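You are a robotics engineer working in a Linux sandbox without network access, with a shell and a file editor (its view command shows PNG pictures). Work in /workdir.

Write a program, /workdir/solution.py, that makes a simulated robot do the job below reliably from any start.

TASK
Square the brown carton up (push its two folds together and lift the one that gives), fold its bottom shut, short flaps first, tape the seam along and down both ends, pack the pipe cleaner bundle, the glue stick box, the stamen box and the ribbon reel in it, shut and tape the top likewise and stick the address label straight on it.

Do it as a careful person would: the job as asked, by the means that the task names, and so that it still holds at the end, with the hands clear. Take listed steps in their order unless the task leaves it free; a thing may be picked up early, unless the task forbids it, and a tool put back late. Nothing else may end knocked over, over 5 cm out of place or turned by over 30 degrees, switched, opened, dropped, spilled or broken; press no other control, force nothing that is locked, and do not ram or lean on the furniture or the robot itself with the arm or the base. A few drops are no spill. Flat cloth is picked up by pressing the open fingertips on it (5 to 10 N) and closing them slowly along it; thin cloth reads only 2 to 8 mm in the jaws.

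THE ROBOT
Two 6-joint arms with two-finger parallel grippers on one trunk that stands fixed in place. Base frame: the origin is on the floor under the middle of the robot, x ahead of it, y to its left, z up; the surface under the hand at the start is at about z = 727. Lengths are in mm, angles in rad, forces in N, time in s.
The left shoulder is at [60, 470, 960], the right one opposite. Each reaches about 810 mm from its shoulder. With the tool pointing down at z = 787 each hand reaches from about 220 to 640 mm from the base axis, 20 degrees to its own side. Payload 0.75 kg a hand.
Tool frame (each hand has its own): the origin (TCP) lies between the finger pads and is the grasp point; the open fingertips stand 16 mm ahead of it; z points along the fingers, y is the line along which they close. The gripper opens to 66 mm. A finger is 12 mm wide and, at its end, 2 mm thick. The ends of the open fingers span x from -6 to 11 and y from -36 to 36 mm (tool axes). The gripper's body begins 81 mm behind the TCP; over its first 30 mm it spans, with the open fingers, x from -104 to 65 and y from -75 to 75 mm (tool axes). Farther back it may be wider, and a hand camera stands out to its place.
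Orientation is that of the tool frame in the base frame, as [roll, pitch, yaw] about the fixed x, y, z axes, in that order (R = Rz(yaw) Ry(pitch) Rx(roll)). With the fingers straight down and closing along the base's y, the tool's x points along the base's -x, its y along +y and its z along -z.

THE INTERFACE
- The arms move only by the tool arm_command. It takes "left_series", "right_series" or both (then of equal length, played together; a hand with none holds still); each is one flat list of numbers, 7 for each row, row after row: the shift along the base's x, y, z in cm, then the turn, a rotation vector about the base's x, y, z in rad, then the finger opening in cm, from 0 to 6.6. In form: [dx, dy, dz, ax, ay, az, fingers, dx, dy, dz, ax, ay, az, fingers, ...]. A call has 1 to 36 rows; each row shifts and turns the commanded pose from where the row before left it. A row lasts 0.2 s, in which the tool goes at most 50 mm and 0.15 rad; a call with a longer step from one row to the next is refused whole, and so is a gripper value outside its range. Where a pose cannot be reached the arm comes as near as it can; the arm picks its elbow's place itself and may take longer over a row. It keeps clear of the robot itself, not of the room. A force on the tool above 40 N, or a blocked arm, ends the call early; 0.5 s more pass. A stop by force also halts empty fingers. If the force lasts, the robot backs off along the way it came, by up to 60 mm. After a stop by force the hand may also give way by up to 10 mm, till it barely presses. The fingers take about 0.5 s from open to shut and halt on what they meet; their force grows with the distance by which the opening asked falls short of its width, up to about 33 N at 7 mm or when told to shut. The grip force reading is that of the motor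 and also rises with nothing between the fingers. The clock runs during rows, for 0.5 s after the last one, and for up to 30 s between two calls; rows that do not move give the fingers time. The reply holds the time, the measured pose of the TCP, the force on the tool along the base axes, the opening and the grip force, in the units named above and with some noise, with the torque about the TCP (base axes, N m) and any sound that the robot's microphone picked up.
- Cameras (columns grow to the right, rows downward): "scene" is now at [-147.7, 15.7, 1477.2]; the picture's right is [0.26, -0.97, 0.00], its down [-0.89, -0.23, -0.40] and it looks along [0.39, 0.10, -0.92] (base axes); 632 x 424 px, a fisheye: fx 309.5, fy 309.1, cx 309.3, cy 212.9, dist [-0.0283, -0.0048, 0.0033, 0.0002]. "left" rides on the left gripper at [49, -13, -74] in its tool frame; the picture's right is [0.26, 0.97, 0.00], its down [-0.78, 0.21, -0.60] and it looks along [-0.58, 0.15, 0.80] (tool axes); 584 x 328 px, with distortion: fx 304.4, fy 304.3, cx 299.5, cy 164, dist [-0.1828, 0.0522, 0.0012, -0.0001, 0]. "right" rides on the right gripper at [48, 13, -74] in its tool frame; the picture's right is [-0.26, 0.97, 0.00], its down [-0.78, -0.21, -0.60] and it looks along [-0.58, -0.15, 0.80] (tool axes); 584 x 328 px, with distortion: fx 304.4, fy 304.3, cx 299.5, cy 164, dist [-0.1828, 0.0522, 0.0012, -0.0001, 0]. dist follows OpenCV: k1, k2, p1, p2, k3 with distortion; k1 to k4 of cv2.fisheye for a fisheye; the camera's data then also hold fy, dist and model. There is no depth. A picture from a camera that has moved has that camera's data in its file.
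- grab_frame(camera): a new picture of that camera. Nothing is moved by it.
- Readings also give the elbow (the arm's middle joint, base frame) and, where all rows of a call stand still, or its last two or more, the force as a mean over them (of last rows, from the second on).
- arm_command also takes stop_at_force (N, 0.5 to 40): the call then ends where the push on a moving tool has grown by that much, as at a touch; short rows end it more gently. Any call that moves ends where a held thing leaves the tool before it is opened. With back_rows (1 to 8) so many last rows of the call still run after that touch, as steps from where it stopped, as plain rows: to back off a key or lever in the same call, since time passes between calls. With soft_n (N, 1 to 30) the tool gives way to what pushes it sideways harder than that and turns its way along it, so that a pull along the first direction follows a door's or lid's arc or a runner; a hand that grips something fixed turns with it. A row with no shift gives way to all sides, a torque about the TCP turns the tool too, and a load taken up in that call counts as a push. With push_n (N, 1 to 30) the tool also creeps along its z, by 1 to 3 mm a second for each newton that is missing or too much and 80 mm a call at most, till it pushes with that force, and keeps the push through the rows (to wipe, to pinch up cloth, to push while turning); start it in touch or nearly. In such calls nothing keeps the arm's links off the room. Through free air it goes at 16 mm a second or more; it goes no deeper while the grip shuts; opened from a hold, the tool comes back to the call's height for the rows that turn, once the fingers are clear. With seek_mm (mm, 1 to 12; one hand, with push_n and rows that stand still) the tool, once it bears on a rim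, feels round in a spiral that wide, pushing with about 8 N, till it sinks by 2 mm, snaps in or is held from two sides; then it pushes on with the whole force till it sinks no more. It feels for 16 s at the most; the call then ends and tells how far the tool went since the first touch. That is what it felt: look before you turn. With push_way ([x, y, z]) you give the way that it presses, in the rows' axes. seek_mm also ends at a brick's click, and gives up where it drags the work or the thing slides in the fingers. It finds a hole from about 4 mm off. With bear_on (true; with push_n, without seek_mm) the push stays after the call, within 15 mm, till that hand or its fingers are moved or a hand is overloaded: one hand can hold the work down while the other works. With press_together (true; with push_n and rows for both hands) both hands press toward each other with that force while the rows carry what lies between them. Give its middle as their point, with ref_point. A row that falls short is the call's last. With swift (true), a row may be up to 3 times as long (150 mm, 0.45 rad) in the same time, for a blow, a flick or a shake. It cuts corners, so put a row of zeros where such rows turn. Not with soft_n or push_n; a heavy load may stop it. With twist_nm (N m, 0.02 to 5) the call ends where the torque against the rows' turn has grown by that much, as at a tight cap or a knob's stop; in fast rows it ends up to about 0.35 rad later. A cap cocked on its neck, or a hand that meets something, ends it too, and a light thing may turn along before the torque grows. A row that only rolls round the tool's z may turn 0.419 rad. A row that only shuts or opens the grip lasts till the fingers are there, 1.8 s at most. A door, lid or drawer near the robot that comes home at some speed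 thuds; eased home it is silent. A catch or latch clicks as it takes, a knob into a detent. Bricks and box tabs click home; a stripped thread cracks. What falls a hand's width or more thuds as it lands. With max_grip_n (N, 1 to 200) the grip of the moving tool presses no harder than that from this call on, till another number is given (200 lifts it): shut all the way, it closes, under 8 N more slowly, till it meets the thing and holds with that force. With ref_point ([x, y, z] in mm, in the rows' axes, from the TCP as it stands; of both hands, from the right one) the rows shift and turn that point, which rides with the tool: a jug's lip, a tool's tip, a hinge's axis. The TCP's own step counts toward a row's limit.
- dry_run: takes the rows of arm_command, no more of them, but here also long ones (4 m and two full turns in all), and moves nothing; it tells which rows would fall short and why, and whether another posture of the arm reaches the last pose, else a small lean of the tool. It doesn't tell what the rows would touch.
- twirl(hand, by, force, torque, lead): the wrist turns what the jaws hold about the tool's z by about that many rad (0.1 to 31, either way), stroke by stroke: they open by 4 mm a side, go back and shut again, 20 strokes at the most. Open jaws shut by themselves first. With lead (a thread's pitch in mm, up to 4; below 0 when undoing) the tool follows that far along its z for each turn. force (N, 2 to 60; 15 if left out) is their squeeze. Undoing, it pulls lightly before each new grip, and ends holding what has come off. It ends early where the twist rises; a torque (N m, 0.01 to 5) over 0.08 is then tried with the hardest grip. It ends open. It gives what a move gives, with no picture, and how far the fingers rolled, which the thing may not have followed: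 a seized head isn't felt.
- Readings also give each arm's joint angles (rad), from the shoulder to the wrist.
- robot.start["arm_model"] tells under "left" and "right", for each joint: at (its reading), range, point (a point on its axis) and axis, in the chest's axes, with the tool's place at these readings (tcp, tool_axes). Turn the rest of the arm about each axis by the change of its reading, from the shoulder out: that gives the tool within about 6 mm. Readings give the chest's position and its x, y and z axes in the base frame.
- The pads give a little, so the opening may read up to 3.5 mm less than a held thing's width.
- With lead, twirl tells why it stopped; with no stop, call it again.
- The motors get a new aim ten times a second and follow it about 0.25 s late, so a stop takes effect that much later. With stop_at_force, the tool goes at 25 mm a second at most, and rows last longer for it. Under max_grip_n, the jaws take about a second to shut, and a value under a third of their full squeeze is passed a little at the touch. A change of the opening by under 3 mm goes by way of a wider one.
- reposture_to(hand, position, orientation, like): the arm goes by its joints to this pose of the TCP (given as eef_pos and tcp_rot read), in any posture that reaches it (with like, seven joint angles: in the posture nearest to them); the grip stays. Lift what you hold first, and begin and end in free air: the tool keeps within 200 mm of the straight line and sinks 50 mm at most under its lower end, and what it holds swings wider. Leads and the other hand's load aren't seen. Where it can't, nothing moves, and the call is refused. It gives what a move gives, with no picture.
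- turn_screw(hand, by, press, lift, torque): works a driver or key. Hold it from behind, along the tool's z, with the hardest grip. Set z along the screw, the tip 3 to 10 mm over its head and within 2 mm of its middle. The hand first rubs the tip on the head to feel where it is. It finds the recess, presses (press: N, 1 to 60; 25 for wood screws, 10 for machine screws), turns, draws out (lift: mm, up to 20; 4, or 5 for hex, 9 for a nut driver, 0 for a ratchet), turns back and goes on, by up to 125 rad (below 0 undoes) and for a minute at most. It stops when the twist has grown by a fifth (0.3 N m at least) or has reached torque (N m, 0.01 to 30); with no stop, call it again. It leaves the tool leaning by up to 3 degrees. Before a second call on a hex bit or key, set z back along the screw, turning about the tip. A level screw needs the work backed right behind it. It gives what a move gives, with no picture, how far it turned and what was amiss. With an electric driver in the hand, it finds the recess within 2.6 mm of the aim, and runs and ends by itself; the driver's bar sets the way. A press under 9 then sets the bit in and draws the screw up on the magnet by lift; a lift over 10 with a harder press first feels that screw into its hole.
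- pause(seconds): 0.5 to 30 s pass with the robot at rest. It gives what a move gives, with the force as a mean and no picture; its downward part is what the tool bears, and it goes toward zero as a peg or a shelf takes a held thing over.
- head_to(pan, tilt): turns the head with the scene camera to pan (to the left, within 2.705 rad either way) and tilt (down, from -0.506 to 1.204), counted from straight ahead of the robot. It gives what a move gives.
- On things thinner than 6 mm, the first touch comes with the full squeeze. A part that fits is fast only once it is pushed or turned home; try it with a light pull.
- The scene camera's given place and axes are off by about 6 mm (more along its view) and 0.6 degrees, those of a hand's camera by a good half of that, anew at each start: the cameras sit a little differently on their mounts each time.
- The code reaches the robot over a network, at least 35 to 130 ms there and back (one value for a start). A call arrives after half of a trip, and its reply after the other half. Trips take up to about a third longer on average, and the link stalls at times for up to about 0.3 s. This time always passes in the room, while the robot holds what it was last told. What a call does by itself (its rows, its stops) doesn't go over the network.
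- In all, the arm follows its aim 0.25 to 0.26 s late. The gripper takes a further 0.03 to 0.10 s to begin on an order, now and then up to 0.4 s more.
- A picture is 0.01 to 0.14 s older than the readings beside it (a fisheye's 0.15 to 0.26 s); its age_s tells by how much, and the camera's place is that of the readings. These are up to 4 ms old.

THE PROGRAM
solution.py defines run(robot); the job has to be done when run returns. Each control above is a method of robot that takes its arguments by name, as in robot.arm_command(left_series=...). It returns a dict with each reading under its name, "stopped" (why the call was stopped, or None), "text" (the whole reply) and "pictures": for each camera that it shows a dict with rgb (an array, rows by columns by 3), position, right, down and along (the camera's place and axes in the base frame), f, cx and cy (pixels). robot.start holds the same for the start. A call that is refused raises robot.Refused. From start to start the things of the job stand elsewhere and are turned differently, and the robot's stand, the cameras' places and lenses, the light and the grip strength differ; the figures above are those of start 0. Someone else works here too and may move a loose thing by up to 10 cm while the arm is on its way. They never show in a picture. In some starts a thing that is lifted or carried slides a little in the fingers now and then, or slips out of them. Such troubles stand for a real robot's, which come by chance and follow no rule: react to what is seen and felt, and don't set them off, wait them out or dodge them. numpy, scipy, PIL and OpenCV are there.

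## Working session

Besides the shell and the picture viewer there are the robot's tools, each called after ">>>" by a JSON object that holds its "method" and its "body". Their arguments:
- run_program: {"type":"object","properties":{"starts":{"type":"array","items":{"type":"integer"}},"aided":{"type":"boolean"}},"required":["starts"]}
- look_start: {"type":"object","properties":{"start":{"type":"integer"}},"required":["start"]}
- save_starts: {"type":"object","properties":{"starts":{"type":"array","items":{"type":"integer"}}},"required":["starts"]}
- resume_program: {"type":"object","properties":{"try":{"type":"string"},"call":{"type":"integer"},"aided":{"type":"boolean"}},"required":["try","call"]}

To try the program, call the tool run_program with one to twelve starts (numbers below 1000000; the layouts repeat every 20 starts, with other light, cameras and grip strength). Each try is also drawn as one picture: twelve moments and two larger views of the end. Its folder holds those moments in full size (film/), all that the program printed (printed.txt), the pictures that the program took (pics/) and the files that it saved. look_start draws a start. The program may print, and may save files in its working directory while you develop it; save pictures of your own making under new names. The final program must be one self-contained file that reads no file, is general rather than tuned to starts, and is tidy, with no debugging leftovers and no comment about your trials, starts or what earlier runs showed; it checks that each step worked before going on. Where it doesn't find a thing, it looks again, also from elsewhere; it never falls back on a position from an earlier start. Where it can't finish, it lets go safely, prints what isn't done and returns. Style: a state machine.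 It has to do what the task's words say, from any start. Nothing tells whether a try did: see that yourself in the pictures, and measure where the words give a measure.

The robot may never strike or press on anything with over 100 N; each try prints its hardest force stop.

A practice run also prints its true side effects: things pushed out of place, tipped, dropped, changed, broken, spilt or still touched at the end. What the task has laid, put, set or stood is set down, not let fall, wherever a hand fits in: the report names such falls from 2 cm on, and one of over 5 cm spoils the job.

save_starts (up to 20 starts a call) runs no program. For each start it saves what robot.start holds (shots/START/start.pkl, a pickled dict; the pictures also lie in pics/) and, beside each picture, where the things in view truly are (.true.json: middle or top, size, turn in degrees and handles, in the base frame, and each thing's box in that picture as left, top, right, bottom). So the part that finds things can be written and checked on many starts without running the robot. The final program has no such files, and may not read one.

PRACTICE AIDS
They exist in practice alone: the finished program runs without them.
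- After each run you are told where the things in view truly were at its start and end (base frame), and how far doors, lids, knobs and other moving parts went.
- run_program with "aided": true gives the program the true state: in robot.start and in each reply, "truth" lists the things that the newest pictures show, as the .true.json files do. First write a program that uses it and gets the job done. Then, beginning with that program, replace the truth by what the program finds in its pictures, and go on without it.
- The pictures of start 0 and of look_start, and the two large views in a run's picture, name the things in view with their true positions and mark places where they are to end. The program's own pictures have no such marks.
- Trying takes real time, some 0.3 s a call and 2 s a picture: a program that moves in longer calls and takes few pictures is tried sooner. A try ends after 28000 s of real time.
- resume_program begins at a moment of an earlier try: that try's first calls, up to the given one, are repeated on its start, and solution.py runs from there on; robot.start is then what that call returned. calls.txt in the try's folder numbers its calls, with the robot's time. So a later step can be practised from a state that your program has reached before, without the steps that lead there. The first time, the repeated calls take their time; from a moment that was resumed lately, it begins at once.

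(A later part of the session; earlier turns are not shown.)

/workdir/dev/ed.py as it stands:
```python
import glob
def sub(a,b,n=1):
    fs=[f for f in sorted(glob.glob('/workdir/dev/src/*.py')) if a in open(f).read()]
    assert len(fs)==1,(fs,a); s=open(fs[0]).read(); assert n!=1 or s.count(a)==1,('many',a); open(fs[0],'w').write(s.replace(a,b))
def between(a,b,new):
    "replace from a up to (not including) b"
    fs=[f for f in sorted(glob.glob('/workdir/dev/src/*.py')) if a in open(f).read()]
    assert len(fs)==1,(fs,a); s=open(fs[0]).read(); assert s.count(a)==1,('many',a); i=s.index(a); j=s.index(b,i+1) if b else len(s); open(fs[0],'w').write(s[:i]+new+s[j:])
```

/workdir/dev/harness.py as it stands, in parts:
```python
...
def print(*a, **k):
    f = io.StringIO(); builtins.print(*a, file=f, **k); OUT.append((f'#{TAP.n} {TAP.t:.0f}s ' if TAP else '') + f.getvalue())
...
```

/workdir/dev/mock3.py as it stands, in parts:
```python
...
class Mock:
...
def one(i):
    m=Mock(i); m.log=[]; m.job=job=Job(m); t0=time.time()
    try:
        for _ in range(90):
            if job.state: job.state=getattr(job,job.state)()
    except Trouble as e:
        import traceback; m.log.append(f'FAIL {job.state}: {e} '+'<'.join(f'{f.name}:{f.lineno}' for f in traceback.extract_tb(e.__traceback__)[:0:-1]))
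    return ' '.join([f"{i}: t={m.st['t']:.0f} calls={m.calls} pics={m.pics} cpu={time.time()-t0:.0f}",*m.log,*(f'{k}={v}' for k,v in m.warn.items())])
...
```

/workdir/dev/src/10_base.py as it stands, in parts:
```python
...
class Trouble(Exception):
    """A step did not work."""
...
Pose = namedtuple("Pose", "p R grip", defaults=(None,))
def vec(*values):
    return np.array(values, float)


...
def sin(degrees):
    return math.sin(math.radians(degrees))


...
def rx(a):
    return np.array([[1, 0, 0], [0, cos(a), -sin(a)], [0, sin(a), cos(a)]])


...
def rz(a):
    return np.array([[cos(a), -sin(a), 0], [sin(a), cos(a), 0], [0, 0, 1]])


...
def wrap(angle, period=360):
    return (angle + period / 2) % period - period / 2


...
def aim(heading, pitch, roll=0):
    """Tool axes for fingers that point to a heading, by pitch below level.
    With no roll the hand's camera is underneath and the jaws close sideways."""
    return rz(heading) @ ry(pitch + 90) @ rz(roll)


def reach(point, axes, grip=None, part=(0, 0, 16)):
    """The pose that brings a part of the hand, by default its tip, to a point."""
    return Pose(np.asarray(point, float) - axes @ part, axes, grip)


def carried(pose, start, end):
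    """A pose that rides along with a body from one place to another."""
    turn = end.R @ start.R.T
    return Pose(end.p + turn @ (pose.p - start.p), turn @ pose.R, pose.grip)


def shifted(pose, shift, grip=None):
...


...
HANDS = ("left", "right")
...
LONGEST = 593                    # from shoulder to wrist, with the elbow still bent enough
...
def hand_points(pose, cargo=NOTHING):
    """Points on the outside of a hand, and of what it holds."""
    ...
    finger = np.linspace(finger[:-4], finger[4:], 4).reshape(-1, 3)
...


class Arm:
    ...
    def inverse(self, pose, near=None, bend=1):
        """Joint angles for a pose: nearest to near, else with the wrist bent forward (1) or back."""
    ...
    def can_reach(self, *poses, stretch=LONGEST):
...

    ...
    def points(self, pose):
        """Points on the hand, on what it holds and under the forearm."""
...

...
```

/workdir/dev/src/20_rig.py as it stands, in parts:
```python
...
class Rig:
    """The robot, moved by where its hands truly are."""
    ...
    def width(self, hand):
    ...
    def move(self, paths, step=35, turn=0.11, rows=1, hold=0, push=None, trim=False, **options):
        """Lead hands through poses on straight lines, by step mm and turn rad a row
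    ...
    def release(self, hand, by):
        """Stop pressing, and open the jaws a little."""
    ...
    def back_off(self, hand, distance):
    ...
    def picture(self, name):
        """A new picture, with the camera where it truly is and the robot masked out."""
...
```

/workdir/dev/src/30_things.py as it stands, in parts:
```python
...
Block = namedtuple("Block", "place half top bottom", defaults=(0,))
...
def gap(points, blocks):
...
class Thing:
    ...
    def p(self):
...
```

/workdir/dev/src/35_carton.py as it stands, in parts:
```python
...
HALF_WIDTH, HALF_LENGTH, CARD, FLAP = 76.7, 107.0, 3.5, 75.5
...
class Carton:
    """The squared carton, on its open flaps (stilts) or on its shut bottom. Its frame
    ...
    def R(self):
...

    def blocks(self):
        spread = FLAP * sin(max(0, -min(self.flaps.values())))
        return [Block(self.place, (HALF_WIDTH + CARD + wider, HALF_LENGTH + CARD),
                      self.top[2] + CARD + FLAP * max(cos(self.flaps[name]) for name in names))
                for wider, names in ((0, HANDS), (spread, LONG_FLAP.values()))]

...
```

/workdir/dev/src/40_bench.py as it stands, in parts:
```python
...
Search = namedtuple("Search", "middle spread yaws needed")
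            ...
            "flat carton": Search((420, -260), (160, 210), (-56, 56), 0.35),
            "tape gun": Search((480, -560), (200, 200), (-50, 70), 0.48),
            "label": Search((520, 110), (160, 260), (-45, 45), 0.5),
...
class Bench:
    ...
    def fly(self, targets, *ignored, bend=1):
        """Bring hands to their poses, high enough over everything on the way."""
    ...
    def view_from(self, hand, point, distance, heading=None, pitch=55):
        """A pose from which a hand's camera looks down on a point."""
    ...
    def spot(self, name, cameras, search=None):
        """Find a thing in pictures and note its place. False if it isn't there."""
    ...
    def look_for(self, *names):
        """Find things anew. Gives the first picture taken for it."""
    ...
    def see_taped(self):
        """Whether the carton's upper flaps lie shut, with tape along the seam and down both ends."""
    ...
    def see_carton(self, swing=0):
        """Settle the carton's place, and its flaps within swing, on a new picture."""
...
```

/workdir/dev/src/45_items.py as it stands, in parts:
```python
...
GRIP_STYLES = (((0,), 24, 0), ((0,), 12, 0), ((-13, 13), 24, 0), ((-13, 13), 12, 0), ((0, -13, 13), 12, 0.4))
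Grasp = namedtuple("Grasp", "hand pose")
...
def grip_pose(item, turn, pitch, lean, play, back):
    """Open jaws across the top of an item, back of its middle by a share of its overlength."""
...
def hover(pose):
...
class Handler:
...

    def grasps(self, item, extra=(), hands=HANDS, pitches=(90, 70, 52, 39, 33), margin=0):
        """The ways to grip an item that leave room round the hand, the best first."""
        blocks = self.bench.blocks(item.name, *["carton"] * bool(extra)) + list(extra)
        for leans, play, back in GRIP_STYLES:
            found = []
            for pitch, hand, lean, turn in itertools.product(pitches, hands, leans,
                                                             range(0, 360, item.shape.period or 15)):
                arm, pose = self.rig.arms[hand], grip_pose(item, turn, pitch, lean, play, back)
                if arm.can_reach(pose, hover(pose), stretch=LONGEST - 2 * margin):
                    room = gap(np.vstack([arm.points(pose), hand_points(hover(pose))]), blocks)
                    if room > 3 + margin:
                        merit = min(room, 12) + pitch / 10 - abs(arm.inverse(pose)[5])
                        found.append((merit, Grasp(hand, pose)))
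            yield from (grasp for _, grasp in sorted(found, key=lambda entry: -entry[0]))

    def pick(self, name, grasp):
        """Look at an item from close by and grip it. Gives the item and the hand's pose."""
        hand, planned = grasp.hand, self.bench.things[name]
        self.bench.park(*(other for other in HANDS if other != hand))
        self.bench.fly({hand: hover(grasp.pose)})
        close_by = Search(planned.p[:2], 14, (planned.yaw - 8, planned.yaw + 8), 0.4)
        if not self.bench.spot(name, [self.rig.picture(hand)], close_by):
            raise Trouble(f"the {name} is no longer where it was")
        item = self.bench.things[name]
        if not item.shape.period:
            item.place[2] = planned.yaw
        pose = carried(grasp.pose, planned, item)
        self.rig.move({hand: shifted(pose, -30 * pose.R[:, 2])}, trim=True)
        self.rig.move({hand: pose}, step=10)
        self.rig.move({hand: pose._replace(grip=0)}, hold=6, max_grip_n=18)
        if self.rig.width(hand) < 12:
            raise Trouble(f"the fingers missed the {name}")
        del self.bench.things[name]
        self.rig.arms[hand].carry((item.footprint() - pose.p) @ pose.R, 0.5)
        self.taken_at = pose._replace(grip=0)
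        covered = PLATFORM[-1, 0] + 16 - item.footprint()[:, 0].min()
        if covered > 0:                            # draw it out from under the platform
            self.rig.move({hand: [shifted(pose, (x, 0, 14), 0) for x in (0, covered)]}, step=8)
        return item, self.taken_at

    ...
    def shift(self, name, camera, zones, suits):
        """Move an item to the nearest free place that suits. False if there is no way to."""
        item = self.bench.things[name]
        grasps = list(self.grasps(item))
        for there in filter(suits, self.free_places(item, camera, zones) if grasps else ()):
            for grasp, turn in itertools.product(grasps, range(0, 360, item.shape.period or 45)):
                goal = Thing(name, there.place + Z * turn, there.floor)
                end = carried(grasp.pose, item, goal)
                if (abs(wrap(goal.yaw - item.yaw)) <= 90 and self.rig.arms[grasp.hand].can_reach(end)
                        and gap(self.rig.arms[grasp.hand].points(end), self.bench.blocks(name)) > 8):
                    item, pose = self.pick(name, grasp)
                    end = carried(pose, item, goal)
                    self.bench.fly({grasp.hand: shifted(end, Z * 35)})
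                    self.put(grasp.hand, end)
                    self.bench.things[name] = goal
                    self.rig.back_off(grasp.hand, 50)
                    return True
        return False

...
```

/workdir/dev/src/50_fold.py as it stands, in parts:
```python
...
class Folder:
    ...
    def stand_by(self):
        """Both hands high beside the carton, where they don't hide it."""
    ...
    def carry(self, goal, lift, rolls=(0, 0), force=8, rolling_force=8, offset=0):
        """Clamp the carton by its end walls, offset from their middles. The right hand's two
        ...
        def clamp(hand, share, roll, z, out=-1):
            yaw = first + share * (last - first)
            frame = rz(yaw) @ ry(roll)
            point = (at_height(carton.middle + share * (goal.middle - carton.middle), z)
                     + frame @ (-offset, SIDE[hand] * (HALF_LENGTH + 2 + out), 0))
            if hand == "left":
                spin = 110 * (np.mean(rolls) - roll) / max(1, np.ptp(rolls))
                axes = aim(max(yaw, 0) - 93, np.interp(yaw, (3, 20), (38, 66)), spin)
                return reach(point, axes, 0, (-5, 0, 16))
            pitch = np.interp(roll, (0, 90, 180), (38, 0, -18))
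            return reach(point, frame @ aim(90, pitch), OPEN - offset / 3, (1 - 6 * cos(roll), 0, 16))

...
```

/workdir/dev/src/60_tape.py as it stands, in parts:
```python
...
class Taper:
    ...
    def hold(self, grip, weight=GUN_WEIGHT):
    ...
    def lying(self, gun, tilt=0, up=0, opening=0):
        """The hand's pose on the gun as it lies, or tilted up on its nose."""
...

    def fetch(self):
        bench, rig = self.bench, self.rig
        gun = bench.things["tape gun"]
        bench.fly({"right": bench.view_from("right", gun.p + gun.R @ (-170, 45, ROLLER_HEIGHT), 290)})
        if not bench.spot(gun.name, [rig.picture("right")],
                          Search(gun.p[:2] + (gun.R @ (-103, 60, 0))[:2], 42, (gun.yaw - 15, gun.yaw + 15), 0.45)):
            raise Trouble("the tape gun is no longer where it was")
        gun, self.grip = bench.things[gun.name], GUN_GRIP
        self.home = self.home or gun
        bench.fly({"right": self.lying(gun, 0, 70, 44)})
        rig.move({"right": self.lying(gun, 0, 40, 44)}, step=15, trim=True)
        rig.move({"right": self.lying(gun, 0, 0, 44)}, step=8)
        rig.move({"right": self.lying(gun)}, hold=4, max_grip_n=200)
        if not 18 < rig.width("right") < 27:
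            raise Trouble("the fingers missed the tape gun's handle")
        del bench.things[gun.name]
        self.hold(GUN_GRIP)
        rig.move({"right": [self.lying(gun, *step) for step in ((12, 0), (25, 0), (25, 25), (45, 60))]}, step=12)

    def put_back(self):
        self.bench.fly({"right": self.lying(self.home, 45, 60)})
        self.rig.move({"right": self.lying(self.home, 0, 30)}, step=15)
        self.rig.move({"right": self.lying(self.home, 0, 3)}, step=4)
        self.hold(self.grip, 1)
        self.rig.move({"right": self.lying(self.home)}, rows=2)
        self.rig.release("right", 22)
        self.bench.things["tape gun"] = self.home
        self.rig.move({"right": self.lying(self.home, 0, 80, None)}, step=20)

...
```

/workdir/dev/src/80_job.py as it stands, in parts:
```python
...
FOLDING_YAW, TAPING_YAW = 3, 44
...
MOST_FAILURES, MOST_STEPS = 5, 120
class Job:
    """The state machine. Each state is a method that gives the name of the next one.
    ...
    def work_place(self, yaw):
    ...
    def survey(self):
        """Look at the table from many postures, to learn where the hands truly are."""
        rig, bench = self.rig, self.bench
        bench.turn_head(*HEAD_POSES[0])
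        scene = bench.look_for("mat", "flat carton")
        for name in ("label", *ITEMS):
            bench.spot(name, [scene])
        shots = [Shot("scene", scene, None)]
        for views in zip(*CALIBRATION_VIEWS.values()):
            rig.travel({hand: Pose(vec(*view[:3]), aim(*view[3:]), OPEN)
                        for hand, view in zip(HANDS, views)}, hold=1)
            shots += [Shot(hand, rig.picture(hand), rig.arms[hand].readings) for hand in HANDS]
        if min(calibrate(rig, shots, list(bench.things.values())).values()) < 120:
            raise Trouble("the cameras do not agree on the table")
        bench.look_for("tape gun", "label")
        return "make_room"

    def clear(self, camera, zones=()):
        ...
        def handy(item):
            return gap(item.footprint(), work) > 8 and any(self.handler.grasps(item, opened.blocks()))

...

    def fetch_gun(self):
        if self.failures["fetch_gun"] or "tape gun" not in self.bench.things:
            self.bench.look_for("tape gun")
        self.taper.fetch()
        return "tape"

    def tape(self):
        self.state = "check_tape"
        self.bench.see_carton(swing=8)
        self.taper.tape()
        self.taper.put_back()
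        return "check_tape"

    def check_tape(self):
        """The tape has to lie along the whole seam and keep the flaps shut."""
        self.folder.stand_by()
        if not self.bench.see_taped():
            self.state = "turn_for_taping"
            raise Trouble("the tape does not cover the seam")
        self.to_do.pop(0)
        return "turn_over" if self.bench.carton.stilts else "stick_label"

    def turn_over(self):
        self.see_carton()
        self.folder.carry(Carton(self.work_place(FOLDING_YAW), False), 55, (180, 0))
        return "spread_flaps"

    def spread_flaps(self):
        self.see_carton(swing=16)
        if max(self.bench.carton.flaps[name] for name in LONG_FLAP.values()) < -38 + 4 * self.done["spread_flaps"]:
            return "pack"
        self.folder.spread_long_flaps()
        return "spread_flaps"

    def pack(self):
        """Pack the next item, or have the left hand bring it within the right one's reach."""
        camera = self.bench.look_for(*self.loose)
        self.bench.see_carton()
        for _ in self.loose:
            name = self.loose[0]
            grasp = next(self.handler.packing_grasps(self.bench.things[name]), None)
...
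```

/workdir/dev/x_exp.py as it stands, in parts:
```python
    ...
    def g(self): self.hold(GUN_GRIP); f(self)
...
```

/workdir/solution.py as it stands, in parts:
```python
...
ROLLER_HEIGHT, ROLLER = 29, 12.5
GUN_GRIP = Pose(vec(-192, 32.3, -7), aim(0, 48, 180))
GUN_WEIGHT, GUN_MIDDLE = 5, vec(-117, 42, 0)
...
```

View /tmp/a.png

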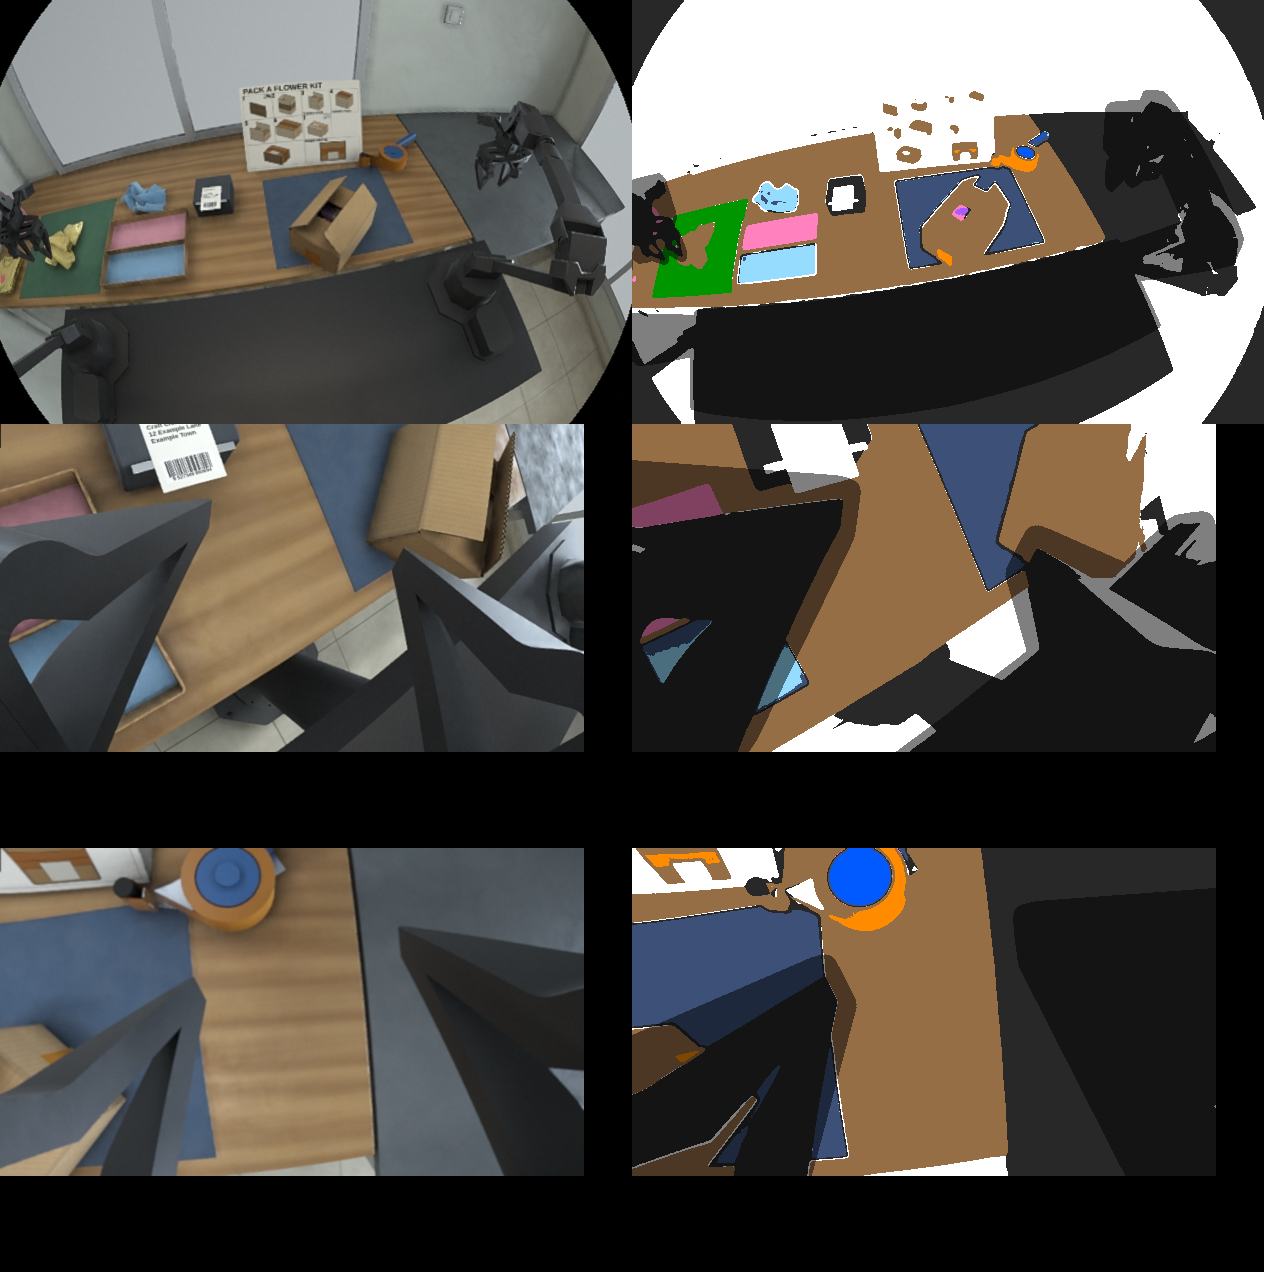

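```bash
cd /workdir/dev; cat > /tmp/e.py <<'E'
exec(open('/workdir/dev/ed.py').read())
sub('''"tape gun": Search((480, -560), (200, 200), (-50, 70), 0.48),''','''"tape gun": Search((450, -500), (280, 280), None, 0.48),''')
between('''    def fetch(self):''','''    def put_back(self):
        self.bench.fly({"right": self.lying''','''    def see_gun(self):
        """Settle the gun's place from close by."""
        bench, gun = self.bench, self.bench.things["tape gun"]
        bench.fly({"right": bench.view_from("right", gun.p + gun.R @ (-170, 45, ROLLER_HEIGHT), 290)})
        close_by = Search(gun.p[:2] + (gun.R @ (-103, 60, 0))[:2], 42, None, 0.55)
        if not bench.spot(gun.name, [self.rig.picture("right")], close_by):
            raise Trouble("the tape gun is no longer where it was")
        return bench.things[gun.name]

    def take(self, gun, grip):
        rig, self.grip = self.rig, grip
        self.bench.fly({"right": self.lying(gun, 0, 70, 44)})
        rig.move({"right": self.lying(gun, 0, 40, 44)}, step=15, trim=True)
        rig.move({"right": self.lying(gun, 0, 0, 44)}, step=8)
        rig.move({"right": self.lying(gun)}, hold=4, max_grip_n=200)
        if not 18 < rig.width("right") < 32:
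            raise Trouble("the fingers missed the tape gun's handle")

    def slide(self, gun):
        """Grip the handle in any way that is within reach, and slide the gun toward its
        place as far as the hand can follow."""
        arm, blocks = self.rig.arms["right"], self.bench.blocks(gun.name)
        first, last = (thing.p + thing.R @ GUN_MIDDLE for thing in (gun, self.home))
        way = [Pose(middle - rz(yaw) @ GUN_MIDDLE, rz(yaw)) for middle, yaw in zip(
            np.linspace(first, last, 25), gun.yaw + np.linspace(0, wrap(self.home.yaw - gun.yaw), 25))]

        def path(grip):
            self.grip = grip
            return list(itertools.takewhile(
                lambda pose: arm.can_reach(pose, shifted(pose, 40 * Z)) and gap(arm.points(pose), blocks) > 3,
                (self.lying(place, 2) for place in way)))

        grips = [Pose(GUN_GRIP.p + (back, 0, abs(lean) / 4), rx(lean) @ aim(0, pitch, roll)) for lean, (back, pitch), roll
                 in itertools.product((0, -15, 15, -28, 28), ((0, 60), (-10, 85), (-50, 110)), (180, 0))]
        grip = max(grips, key=lambda grip: len(path(grip)))
        if len(path(grip)) < 3:
            raise Trouble("the tape gun is out of reach")
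        self.take(gun, grip)
        self.rig.move({"right": path(grip)}, step=12, turn=0.06)
        self.rig.release("right", 22)
        self.rig.back_off("right", 70)

    def fetch(self):
        gun, arm = self.see_gun(), self.rig.arms["right"]
        for _ in range(3):
            self.grip = GUN_GRIP
            pose = self.lying(gun, opening=44)
            if arm.can_reach(pose) and gap(arm.points(pose), self.bench.blocks(gun.name)) > 0:
                break
            self.slide(gun)
            self.bench.look_for(gun.name)
            gun = self.see_gun()
        self.take(gun, GUN_GRIP)
        del self.bench.things[gun.name]
        self.hold(GUN_GRIP)
        self.rig.move({"right": [self.lying(gun, *step) for step in ((12, 0), (25, 0), (25, 25), (45, 60))]}, step=12)

''')
sub('''        bench.look_for("tape gun", "label")
        return "make_room"''','''        bench.look_for("tape gun", "label")
        self.taper.home = self.taper.see_gun()
        return "make_room"''')
between('''    def fetch_gun(self):''','''    def spread_flaps(self):''','''    def fetch_gun(self):
        if self.failures["fetch_gun"] or "tape gun" not in self.bench.things:
            self.bench.look_for("tape gun")
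        self.taper.fetch()
        return "tape"

    def tape(self):
        self.state = "return_gun"
        self.bench.see_carton(swing=8)
        self.taper.tape()
        return "return_gun"

    def return_gun(self):
        """Put the gun back, picking it up again if it has slipped out of the fingers."""
        if self.failures["return_gun"] >= MOST_FAILURES - 2:
            self.state = "check_tape"
        if self.bench.things.get("tape gun") is not self.taper.home:
            if not self.rig.arms["right"].loaded:
                self.bench.look_for("tape gun")
                self.taper.fetch()
            self.taper.put_back()
        return "check_tape"

    def check_tape(self):
        """The tape has to lie along the whole seam and keep the flaps shut."""
        self.folder.stand_by()
        if not self.bench.see_taped():
            self.state = "turn_for_taping"
            raise Trouble("the tape does not cover the seam")
        self.to_do.pop(0)
        return "turn_over" if self.bench.carton.stilts else "stick_label"

    def turn_over(self):
        self.see_carton()
        carton, place = self.bench.carton, self.work_place(FOLDING_YAW)
        if abs(carton.place[2] - FOLDING_YAW) > 10:
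            self.folder.carry(Carton(place, True, carton.flaps), 8)
            return "turn_over"
        self.folder.carry(Carton(place, False), 55, (180, 0))
        return "spread_flaps"

''')
E
python3 /tmp/e.py; cat mock3.py | head -80; time bash mk
```

```text
# kinematic mock with perfect perception: reach, joint jumps, clearances
exec(open('/workdir/dev/new.py').read())
import traceback
MATY={0:(353,-280),1:(453,-330),2:(353,-280),7:(403,-330),8:(453,-180),9:(353,-280),14:(403,-330),16:(453,-180)}
GUNX={0:531,1:618,2:529,4:578,5:529,7:598,8:609,9:509,13:617,14:604,12:669,16:609}
def world(i):
    s,T=shot(i); W={n:true_place(T,n) for n in ('flat carton','label')+ITEMN}
    if i in MATY: W['mat']=vec(*MATY[i],0)
    elif 'hamper tray' in T: W['mat']=true_place(T,'mat')
    else: m=find('mat',[Camera(s['pictures']['scene'])],(400,-230),(130,220),(0,0)).place; W['mat']=vec(round((m[0]-3)/50)*50+3,round((m[1]+30)/50)*50-30,0)
    W['tape gun']=vec(GUNX.get(i,W['mat'][0]+160),W['mat'][1]-352,10); return s,W
class Mock:
    class Refused(Exception): pass
    def __init__(s,i):
        s.start,s.W=world(i); s.st=dict(s.start,text='heard: rip, snap',stopped=None,pictures={}); s.rig=Rig(s); s.c={h:a.command for h,a in s.rig.arms.items()}; s.warn={}; s.calls=0; s.pics=0
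    def low(s,k,v,lim):
        if v<lim: k=[f.name+str(f.lineno) for f in traceback.extract_stack() if 'src/' in f.filename and 'rig' not in f.filename and f.name not in('fly','<genexpr>','roll')][-1]+':'+k; s.warn[k]=min(s.warn.get(k,1e9),round(float(v),1))
    def arm_command(s,**k):
        R={h:np.reshape(k.get(h+'_series',[]),(-1,7)) for h in HANDS}; n=max(map(len,R.values())); s.calls+=1
        for j in range(n):
            P={}
            for h,a in s.rig.arms.items():
                if len(R[h]):
                    r=R[h][j]; s.c[h]=Pose(s.c[h].p+r[:3]*10,rotmat(r[3:6])@s.c[h].R); q=a.inverse(s.c[h],a.readings); q=q-a.lead(q,0*q,ZERO)
                    s.low(h[0]+'jump',-abs(q-a.readings).max(),-.6); a.readings=q; s.st[h+'_grip_width']=r[6]*10 or 45*s.job.rig.arms[h].loaded; s.low(h[0]+'j5',abs(np.degrees(q[4])),0)
                P[h]=hand_points(a.pose()._replace(grip=s.st[h+'_grip_width']),s.job.rig.arms[h].cargo)
                if len(R[h]) and norm(s.job.rig.arms[h].push)<7:
                    B=s.job.bench; fixed=B.blocks('carton',*B.things)
                    for n,bl in [('plat',fixed[:1]),('leaf',fixed[1:])]+[(n,t.blocks()) for n,t in B.things.items() if n not in('mat','flat carton') and not(n in ITEMS and norm(t.p-a.pose().p)<60) and not(n=='tape gun' and 'gun' in s.job.state) and not(n=='label' and s.job.state=='stick_label')]:
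                        s.low(h[0]+'-'+n[:4],gap(P[h],bl),2)
            s.low('hands',np.linalg.norm(P['left'][:,None]-P['right'],axis=2).min(),0 if s.job.state=='check_tape' else 25)
        for h,a in s.job.rig.arms.items(): s.st[h+'_joint angles']=np.insert(a.inverse(a.goal,s.rig.arms[h].readings),2,0)
        s.st['t']+=.6+.2*max(map(len,R.values()))
        return dict(s.st)
    def pause(s,**k): return dict(s.st)
    head_to=pause
class FakeCam:
    def colour(s,n): return np.ones((9,9),np.float32)
    def project(s,p): return np.full(np.shape(p)[:-1]+(2,),4.)
def _pic(rig,name): rig.robot.pics+=1; return FakeCam()
Rig.picture=_pic
def _spot(b,name,cams,search=None): p=b.rig.robot.W[name]; b.things[name]=Thing(name,p,b.floor_at(p) if name in ITEMS else TABLE); return True
Bench.spot=_spot; Bench.see_carton=lambda b,*a,**k:b.rig.picture('scene'); calibrate=lambda *a:{1:999}
Bench.see_tube=Bench.see_carton; Bench.see_flat=lambda b,c:b.things["flat carton"].place
def _w(rig,h):
    w=rig.reply[h+'_grip_width']; st=rig.robot.job.state
    return w or (30 if sys._getframe(1).f_code.co_name=='pick' or st in('make_room','pack') else 21.8 if 'gun' in st or 'tape' in st else 0 if 'label' in st else 2.5)
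Rig.width=_w
_d=Folder.drag
def _drag(f,place,side,shift): _d(f,place,side,shift); m=f.rig.robot; m.W['flat carton']=dragged(place,side,shift); m.log.append(f"drag{side}{shift[:2].astype(int)}>{m.W['flat carton'].astype(int)}")
Folder.drag=_drag
_s=Handler.shift
def _shift(h,name,*a): r=_s(h,name,*a); m=h.rig.robot; m.W[name]=h.bench.things[name].place; m.log.append(f'{name[:4]}>{m.W[name].astype(int) if r else None}'); return r
Handler.shift=_shift
if os.path.exists('/workdir/dev/mock_more.py'): exec(open('/workdir/dev/mock_more.py').read())
def one(i):
    m=Mock(i); m.log=[]; m.job=job=Job(m); t0=time.time()
    try:
        for _ in range(90):
            if job.state: job.state=getattr(job,job.state)()
    except Trouble as e:
        import traceback; m.log.append(f'FAIL {job.state}: {e} '+'<'.join(f'{f.name}:{f.lineno}' for f in traceback.extract_tb(e.__traceback__)[:0:-1]))
    return ' '.join([f"{i}: t={m.st['t']:.0f} calls={m.calls} pics={m.pics} cpu={time.time()-t0:.0f}",*m.log,*(f'{k}={v}' for k,v in m.warn.items())])
if __name__=='__main__':
    import multiprocessing as mp
    for o in mp.Pool(2).imap(one,list(map(int,sys.argv[1:])) or range(20)): o=' '.join(o.split()); print(o if len(o)<620 else o[:200]+' ... '+o[-400:])
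0: t=1039 ...... tape200:hands=8.5 tape201:hands=4.4 tape202:hands=5.8 tape203:hands=0.9 tape205:hands=4.3 tape206:hands=2.5 tape207:hands=2.6 tape208:hands=4.4 lay_tail174:hands=2.6 press164:hands=1.9 tape213:hands=2.6 tape214:hands=12.8 tape215:han
1: t=996 ... tape200:hands=8.5 tape201:hands=4.4 tape202:hands=5.8 tape203:hands=0.9 tape205:hands=4.3 tape206:hands=2.5 tape207:hands=2.6 tape208:hands=4.4 lay_tail174:hands=2.6 press164:hands=1.9 tape213:hands=2.6 tape214:hands=12.8 tape215:hands=6
2: t=1067 ...... tape200:hands=8.5 tape201:hands=4.4 tape202:hands=5.8 tape203:hands=0.9 tape205:hands=4.3 tape206:hands=2.5 tape207:hands=2.6 tape208:hands=4.4 lay_tail174:hands=2.6 press164:hands=1.9 tape213:hands=2.6 tape214:hands=12.8 tape215:han
3: t=973 ... tape200:hands=8.5 tape201:hands=4.4 tape202:hands=5.8 tape203:hands=0.9 tape205:hands=4.3 tape206:hands=2.5 tape207:hands=2.6 tape208:hands=4.4 lay_tail174:hands=2.6 press164:hands=1.9 tape213:hands=2.6 tape214:hands=12.8 tape215:hands=6
4: t=444 .. FAIL turn_over: the left arm would run into a joint's stop move:131<carry:174<turn_over:220 carry174:r-tape=-4.9 carry176:r-tape=-5.2 carry177:r-tape=-5.1 fetch103:rjump=-0.9 tape200:hands=9.1 tape201:hands=4.9 tape202:hands=4.9 tape203:h
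5: t=961 ... square129:l-pipe=0.6 tape200:hands=8.5 tape201:hands=4.4 tape202:hands=5.8 tape203:hands=0.9 tape205:hands=4.3 tape206:hands=2.5 tape207:hands=2.6 tape208:hands=4.4 lay_tail174:hands=2.6 press164:hands=1.9 tape213:hands=2.6 tape214:hands
6: t=998 ...... tape200:hands=8.5 tape201:hands=4.4 tape202:hands=5.8 tape203:hands=0.9 tape205:hands=4.3 tape206:hands=2.5 tape207:hands=2.6 tape208:hands=4.4 lay_tail174:hands=2.6 press164:hands=1.9 tape213:hands=2.6 tape214:hands=12.8 tape215:hand
7: t=971 .... tape200:hands=8.5 tape201:hands=4.4 tape202:hands=5.8 tape203:hands=0.9 tape205:hands=4.3 tape206:hands=2.5 tape207:hands=2.6 tape208:hands=4.4 lay_tail174:hands=2.6 press164:hands=1.9 tape213:hands=2.6 tape214:hands=12.8 tape215:hands=
8: t=415  FAIL turn_over: the left arm would run into a joint's stop move:131<carry:174<turn_over:220 fetch103:rjump=-0.6 tape200:hands=9.1 tape201:hands=4.9 tape202:hands=4.9 tape203:hands=1.7 tape205:hands=2.5 tape206:hands=1.6 tape207:hands=1.5 ta
9: t=1039 ....... tape200:hands=8.5 tape201:hands=4.4 tape202:hands=5.8 tape203:hands=0.9 tape205:hands=4.3 tape206:hands=2.5 tape207:hands=2.6 tape208:hands=4.4 lay_tail174:hands=2.6 press164:hands=1.9 tape213:hands=2.6 tape214:hands=12.8 tape215:ha
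10: t=1008 ...... tape200:hands=8.5 tape201:hands=4.4 tape202:hands=5.8 tape203:hands=0.9 tape205:hands=4.3 tape206:hands=2.5 tape207:hands=2.6 tape208:hands=4.4 lay_tail174:hands=2.6 press164:hands=1.9 tape213:hands=2.6 tape214:hands=12.8 tape215:ha
11: t=448 .. FAIL turn_over: the left arm would run into a joint's stop move:131<carry:174<turn_over:220 fetch103:rjump=-1.0 tape200:hands=9.1 tape201:hands=4.9 tape202:hands=4.9 tape203:hands=1.7 tape205:hands=2.5 tape206:hands=1.6 tape207:hands=1.5
12: t=992 .... shift112:rjump=-1.5 tape200:hands=8.5 tape201:hands=4.4 tape202:hands=5.8 tape203:hands=0.9 tape205:hands=4.3 tape206:hands=2.5 tape207:hands=2.6 tape208:hands=4.4 lay_tail174:hands=2.6 press164:hands=1.9 tape213:hands=2.6 tape214:hand
13: t=993 ..... tape200:hands=8.5 tape201:hands=4.4 tape202:hands=5.8 tape203:hands=0.9 tape205:hands=4.3 tape206:hands=2.5 tape207:hands=2.6 tape208:hands=4.4 lay_tail174:hands=2.6 press164:hands=1.9 tape213:hands=2.6 tape214:hands=12.8 tape215:hand
14: t=950 .. tape200:hands=8.5 tape201:hands=4.4 tape202:hands=5.8 tape203:hands=0.9 tape205:hands=4.3 tape206:hands=2.5 tape207:hands=2.6 tape208:hands=4.4 lay_tail174:hands=2.6 press164:hands=1.9 tape213:hands=2.6 tape214:hands=12.8 tape215:hands=6
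15: t=989 .... carry177:r-tape=0.4 tape200:hands=8.5 tape201:hands=4.4 tape202:hands=5.8 tape203:hands=0.9 tape205:hands=4.3 tape206:hands=2.5 tape207:hands=2.6 tape208:hands=4.4 lay_tail174:hands=2.6 press164:hands=1.9 tape213:hands=2.6 tape214:hand
16: t=427 . FAIL turn_over: the left arm would run into a joint's stop move:131<carry:174<turn_over:220 fetch103:rjump=-0.6 tape200:hands=9.1 tape201:hands=4.9 tape202:hands=4.9 tape203:hands=1.7 tape205:hands=2.5 tape206:hands=1.6 tape207:hands=1.5 
17: t=974 ... tape200:hands=8.5 tape201:hands=4.4 tape202:hands=5.8 tape203:hands=0.9 tape205:hands=4.3 tape206:hands=2.5 tape207:hands=2.6 tape208:hands=4.4 lay_tail174:hands=2.6 press164:hands=1.9 tape213:hands=2.6 tape214:hands=12.8 tape215:hands=
18: t=945 .. tape200:hands=8.5 tape201:hands=4.4 tape202:hands=5.8 tape203:hands=0.9 tape205:hands=4.3 tape206:hands=2.5 tape207:hands=2.6 tape208:hands=4.4 lay_tail174:hands=2.6 press164:hands=1.9 tape213:hands=2.6 tape214:hands=12.8 tape215:hands=6
19: t=428 . FAIL turn_over: the left arm would run into a joint's stop move:131<carry:174<turn_over:220 square112:l-pipe=0.9 square113:l-pipe=0.7 carry176:r-tape=2.0 carry177:r-tape=0.4 tape200:hands=9.1 tape201:hands=4.9 tape202:hands=4.9 tape203:ha
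real	2m16.908s
user	4m24.273s
sys	0m1.720s
```

```bash
cd /workdir/dev; sed -i "s/s.job.state=='check_tape' else 25/s.job.state=='return_gun' else 25/" mock3.py; sed -n 174,177p src/50_fold.py; cat > /tmp/j.py <<'E'
exec(open('/workdir/dev/mock3.py').read().split("if __name__")[0])
_m=Rig.move
def mv(rig,paths,**k):
    _m(rig,paths,**k)
    if rig.robot.job.state in('turn_over','stand_up') and sys._getframe(1).f_code.co_name=='carry': print(rig.robot.job.state,sys._getframe(1).f_lineno,*(np.degrees(a.readings).round() for a in rig.arms.values()))
Rig.move=mv
print(one(16)[:100])
E
python3 /tmp/j.py
```

```text
        rig.move(both(clamp, end), step=3)
        self.bench.carton = goal
        rig.move(both(clamp, end), rows=5, push=RELAXED)
        rig.move(both(clamp, (*end, 12), (1, rolls[1], end[2] + 15, 45)), step=12)
stand_up 165 [  38.   42.   85.   71.   43. -161.] [  7.  47. 116. 100.  87. -73.]
stand_up 166 [  38.   42.   85.   71.   43. -161.] [  7.  47. 116. 100.  87. -73.]
stand_up 167 [  38.   32.   81.   59.   49. -144.] [  7.  29. 121.  99.  85. -60.]
stand_up 168 [  49.   27.   90.   61.   36. -139.] [ -1.  26. 128.  86.  92. -63.]
stand_up 171 [  49.   27.   90.   61.   36. -139.] [ -1.  26. 128.  86.  92. -63.]
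stand_up 172 [ 47.  31.  88.  65.  36. -34.] [  0.  23. 122.  77.  77.  36.]
stand_up 173 [ 47.  36.  90.  73.  34. -44.] [  0.  30. 122.  79.  75.  29.]
stand_up 174 [ 47.  37.  90.  75.  34. -47.] [  0.  32. 121.  79.  75.  27.]
stand_up 176 [ 47.  37.  90.  75.  34. -47.] [  0.  32. 121.  79.  75.  27.]
stand_up 177 [ 43.  30.  99.  77.  36. -52.] [ -7.  30. 120.  72.  79.  29.]
turn_over 165 [ 71.  37.  76. -12.  46.  29.] [  13.   44.   77.   42.   92. -133.]
turn_over 166 [ 71.  37.  76. -12.  46.  29.] [  13.   44.   77.   42.   92. -133.]
turn_over 167 [ 71.  36.  75. -12.  47.  29.] [  13.   43.   77.   42.   93. -132.]
turn_over 168 [  49.   34.   94.   77.   32. -103.] [   6.   16.  128.   67.   58. -136.]
turn_over 173 [  49.   34.   94.   77.   32. -103.] [   6.   16.  128.   67.   58. -136.]
turn_over 174 [  49.   35.   94.   79.   31. -105.] [   6.   17.  128.   68.   58. -138.]
turn_over 176 [  49.   35.   94.   79.   31. -105.] [   6.   17.  128.   68.   58. -138.]
turn_over 177 [  46.   28.  104.   81.   34. -111.] [  -2.   15.  128.   61.   64. -137.]
turn_over 165 [ 50.  34.  95.  79.  31. -50.] [  0.  30. 128.  80.  75.  23.]
turn_over 166 [ 50.  34.  95.  79.  31. -50.] [  0.  30. 128.  80.  75.  23.]
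turn_over 167 [ 50.  28.  93.  67.  33. -36.] [  0.  20. 128.  78.  76.  33.]
turn_over 168 [ 50.  28.  93.  67.  33. -36.] [  0.  20. 128.  78.  76.  33.]
turn_over 171 [ 50.  28.  93.  67.  33. -36.] [  0.  20. 128.  78.  76.  33.]
turn_over 172 [  49.   29.   92.   67.   34. -145.] [   6.    8.  126.   63.   62. -127.]
turn_over 173 [  49.   43.   93.   91.   31. -174.] [   6.   29.  128.   75.   54. -151.]
16: t=427 calls=170 pics=33 cpu=6 drag-1[-20   0]>[ 421 -180   -3] FAIL turn_over: the left arm woul
```

```bash
cd /workdir/dev; cat > /tmp/e.py <<'E'
exec(open('/workdir/dev/ed.py').read())
sub('''spin = 110 * (np.mean(rolls) - roll) / max(1, np.ptp(rolls))''','''spin = 110 * (np.mean(rolls) - roll) / max(1, np.ptp(rolls)) - np.ptp(rolls) / 7''')
E
python3 /tmp/e.py; PERT=1 bash mk
```

```text
0: t=1031 ...... pick62:r-plat=1.4 tape216:r-leaf=-9.0
1: t=1005 ....
2: t=1050 ..... pick71:l-plat=-18.6 shift109:r-plat=-3.3 carry177:r-leaf=-7.1 see_gun51:r-leaf=-2.3 peel247:l-plat=0.3
3: t=973 ...
4: t=1044 ....... carry174:r-tape=-3.8 carry176:r-tape=-3.9 carry177:r-tape=-2.5 fetch103:rjump=-1.0 put_back107:rjump=-0.9 carry165:r-tape=1.2
5: t=991 ..... square129:l-pipe=0.4
6: t=999 ...... shift109:l-labe=-5.8 peel247:l-plat=1.7
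7: t=977 .... pick62:r-stam=1.1
8: t=986 .... fetch103:rjump=-0.7 put_back107:rjump=-0.7
9: t=1078 .......... shift112:l-plat=-19.5 park62:l-plat=-4.0 peel247:l-plat=0.5
10: t=1017 ....... peel247:l-plat=0.6
11: t=1000 ..... fetch103:rjump=-0.9 put_back107:rjump=-0.9 peel247:l-plat=0.1
12: t=984 ....
13: t=668 ......... FAIL pack: cannot get any item within the right hand's reach pack:244
14: t=947 ..
15: t=981 .... carry177:r-tape=0.4
16: t=1010 ...... put_back107:rjump=-0.6
17: t=997 ....
18: t=942 ..
19: t=977 .... carry176:r-tape=0.4 carry177:r-tape=-2.3 fetch103:rjump=-0.6 put_back107:rjump=-0.7 carry165:r-tape=1.7
```

```bash
cd /workdir/dev; grep -E '^(13|9|2):' /tmp/m1 | cut -c1-700; cat > /tmp/j.py <<'E'
exec(open('/workdir/dev/mock3.py').read().split("if __name__")[0])
m=Mock(13); m.log=[]; m.job=job=Job(m)
print({k:v.round() for k,v in m.W.items()})
try:
    while job.state: job.state=getattr(job,job.state)()
except Trouble as e: print(e)
print(m.log,job.loose,job.bench.carton.place)
for n in job.loose:
    it=job.bench.things[n]; print(n,it.place,[(g.hand,g.pose.R[:,2]) for g in job.handler.grasps(it)][:5])
E
PERT=1 python3 /tmp/j.py
```

```text
2: t=1050 calls=431 pics=66 cpu=18 pipe>[355 115 45] glue>[265 190 0] stam>[ 250 -500 90] drag1[-40 140]>[ 361 -160 -12] glue>[340 100 45] pick71:l-plat=-18.6 shift109:r-plat=-3.3 carry177:r-leaf=-7.1 see_gun51:r-leaf=-2.3 peel247:l-plat=0.3
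9: t=1078 calls=463 pics=72 cpu=29 pipe>[460 160 180] drag-1[20 0]>[ 353 -274 3] drag1[ 0 20]>[ 356 -258 6] drag-1[20 0]>[ 364 -263 6] drag-1[ 0 20]>[ 368 -247 3] drag-1[ 0 40]>[ 372 -211 0] pipe>None stam>[250 100 270] ribb>[325 115 0] pipe>[340 100 180] shift112:l-plat=-19.5 park62:l-plat=-4.0 peel247:l-plat=0.5
13: t=668 calls=279 pics=56 cpu=12 drag1[-120 0]>[ 417 -281 15] drag1[-20 0]>[ 400 -275 15] drag-1[ 0 -20]>[ 399 -290 17] drag-1[-20 0]>[ 382 -291 17] drag-1[-40 0]>[ 362 -292 7] pipe>None stam>[310 115 0] ribb>[445 40 135] pipe>None FAIL pack: cannot get any item within the right hand's reach pack:244
{'flat carton': array([ 489., -286.,   -5.]), 'label': array([601.,  57., -26.]), 'pipe cleaner bundle': array([360., -30.,   1.]), 'glue stick box': array([393.,  45.,  -4.]), 'stamen box': array([312., 137., -81.]), 'ribbon reel': array([ 491.,   55., -168.]), 'mat': array([ 444., -286.,    0.]), 'tape gun': array([ 608., -638.,   10.])}
cannot get any item within the right hand's reach
['drag1[-120    0]>[ 417 -281   15]', 'drag1[-20   0]>[ 400 -275   15]', 'drag-1[  0 -20]>[ 399 -290   17]', 'drag-1[-20   0]>[ 382 -291   17]', 'drag-1[-40   0]>[ 362 -292    7]', 'pipe>None', 'stam>[310 115   0]', 'ribb>[445  40 135]', 'pipe>None'] ['pipe cleaner bundle'] [ 371. -189.    0.]
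pipe cleaner bundle [360. -30.   1.] []
```

```bash
cd /workdir/dev; cat > /tmp/e.py <<'E'
exec(open('/workdir/dev/ed.py').read())
sub('''any(self.handler.grasps(item, opened.blocks()))''','''any(self.handler.grasps(item, opened.blocks(14)))''')
sub('''    def blocks(self):
        spread = FLAP * sin(max(0, -min(self.flaps.values())))
        return [Block(self.place, (HALF_WIDTH + CARD + wider, HALF_LENGTH + CARD),''','''    def blocks(self, margin=0):
        spread = FLAP * sin(max(0, -min(self.flaps.values())))
        return [Block(self.place, vec(HALF_WIDTH + wider, HALF_LENGTH) + CARD + margin,''')
sub('''                end = carried(grasp.pose, item, goal)
                if (abs(wrap(goal.yaw - item.yaw)) <= 90 and self.rig.arms[grasp.hand].can_reach(end)
                        and gap(self.rig.arms[grasp.hand].points(end), self.bench.blocks(name)) > 8):''','''                if (abs(wrap(goal.yaw - item.yaw)) <= 90
                        and self.room(grasp.hand, carried(grasp.pose, item, goal), self.bench.blocks(name)) > 8):''')
between('''    def grasps(self, item, extra''','''    def pick(self''','''    def room(self, hand, pose, blocks, stretch=LONGEST):
        """The room round a hand on its way in to a pose; none if that is out of reach."""
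        arm = self.rig.arms[hand]
        if not arm.can_reach(pose, hover(pose), stretch=stretch):
            return 0
        return gap(np.vstack([arm.points(pose), hand_points(hover(pose))]), blocks)

    def grasps(self, item, extra=(), hands=HANDS, pitches=(90, 70, 52, 39, 33), margin=0):
        """The ways to grip an item that leave room round the hand, the best first."""
        blocks = self.bench.blocks(item.name, *["carton"] * bool(extra)) + list(extra)
        for leans, play, back in GRIP_STYLES:
            found = []
            for pitch, hand, lean, turn in itertools.product(pitches, hands, leans,
                                                             range(0, 360, item.shape.period or 15)):
                pose = grip_pose(item, turn, pitch, lean, play, back)
                room = self.room(hand, pose, blocks, LONGEST - 2 * margin)
                if room > 3 + margin:
                    merit = min(room, 12) + pitch / 10 - abs(self.rig.arms[hand].inverse(pose)[5])
                    found.append((merit, Grasp(hand, pose)))
            yield from (grasp for _, grasp in sorted(found, key=lambda entry: -entry[0]))

''')
E
python3 /tmp/e.py; PERT=1 bash mk 13 9 2 6 0 12; ./bld fails=5 tmax=1600 roll=1
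```

```text
13: t=985 .... square125:l-pipe=0.6 square129:l-pipe=-2.1 square130:l-pipe=1.3
9: t=1075 .......... peel247:l-plat=0.5
2: t=1042 ..... pick77:l-plat=-18.6 carry177:r-leaf=-7.1 see_gun51:r-leaf=-2.3 peel247:l-plat=0.3
6: t=992 ...... shift114:l-labe=0.1 peel247:l-plat=1.7
0: t=1031 ...... pick68:r-plat=1.4 tape216:r-leaf=-9.0
12: t=984 ....
```

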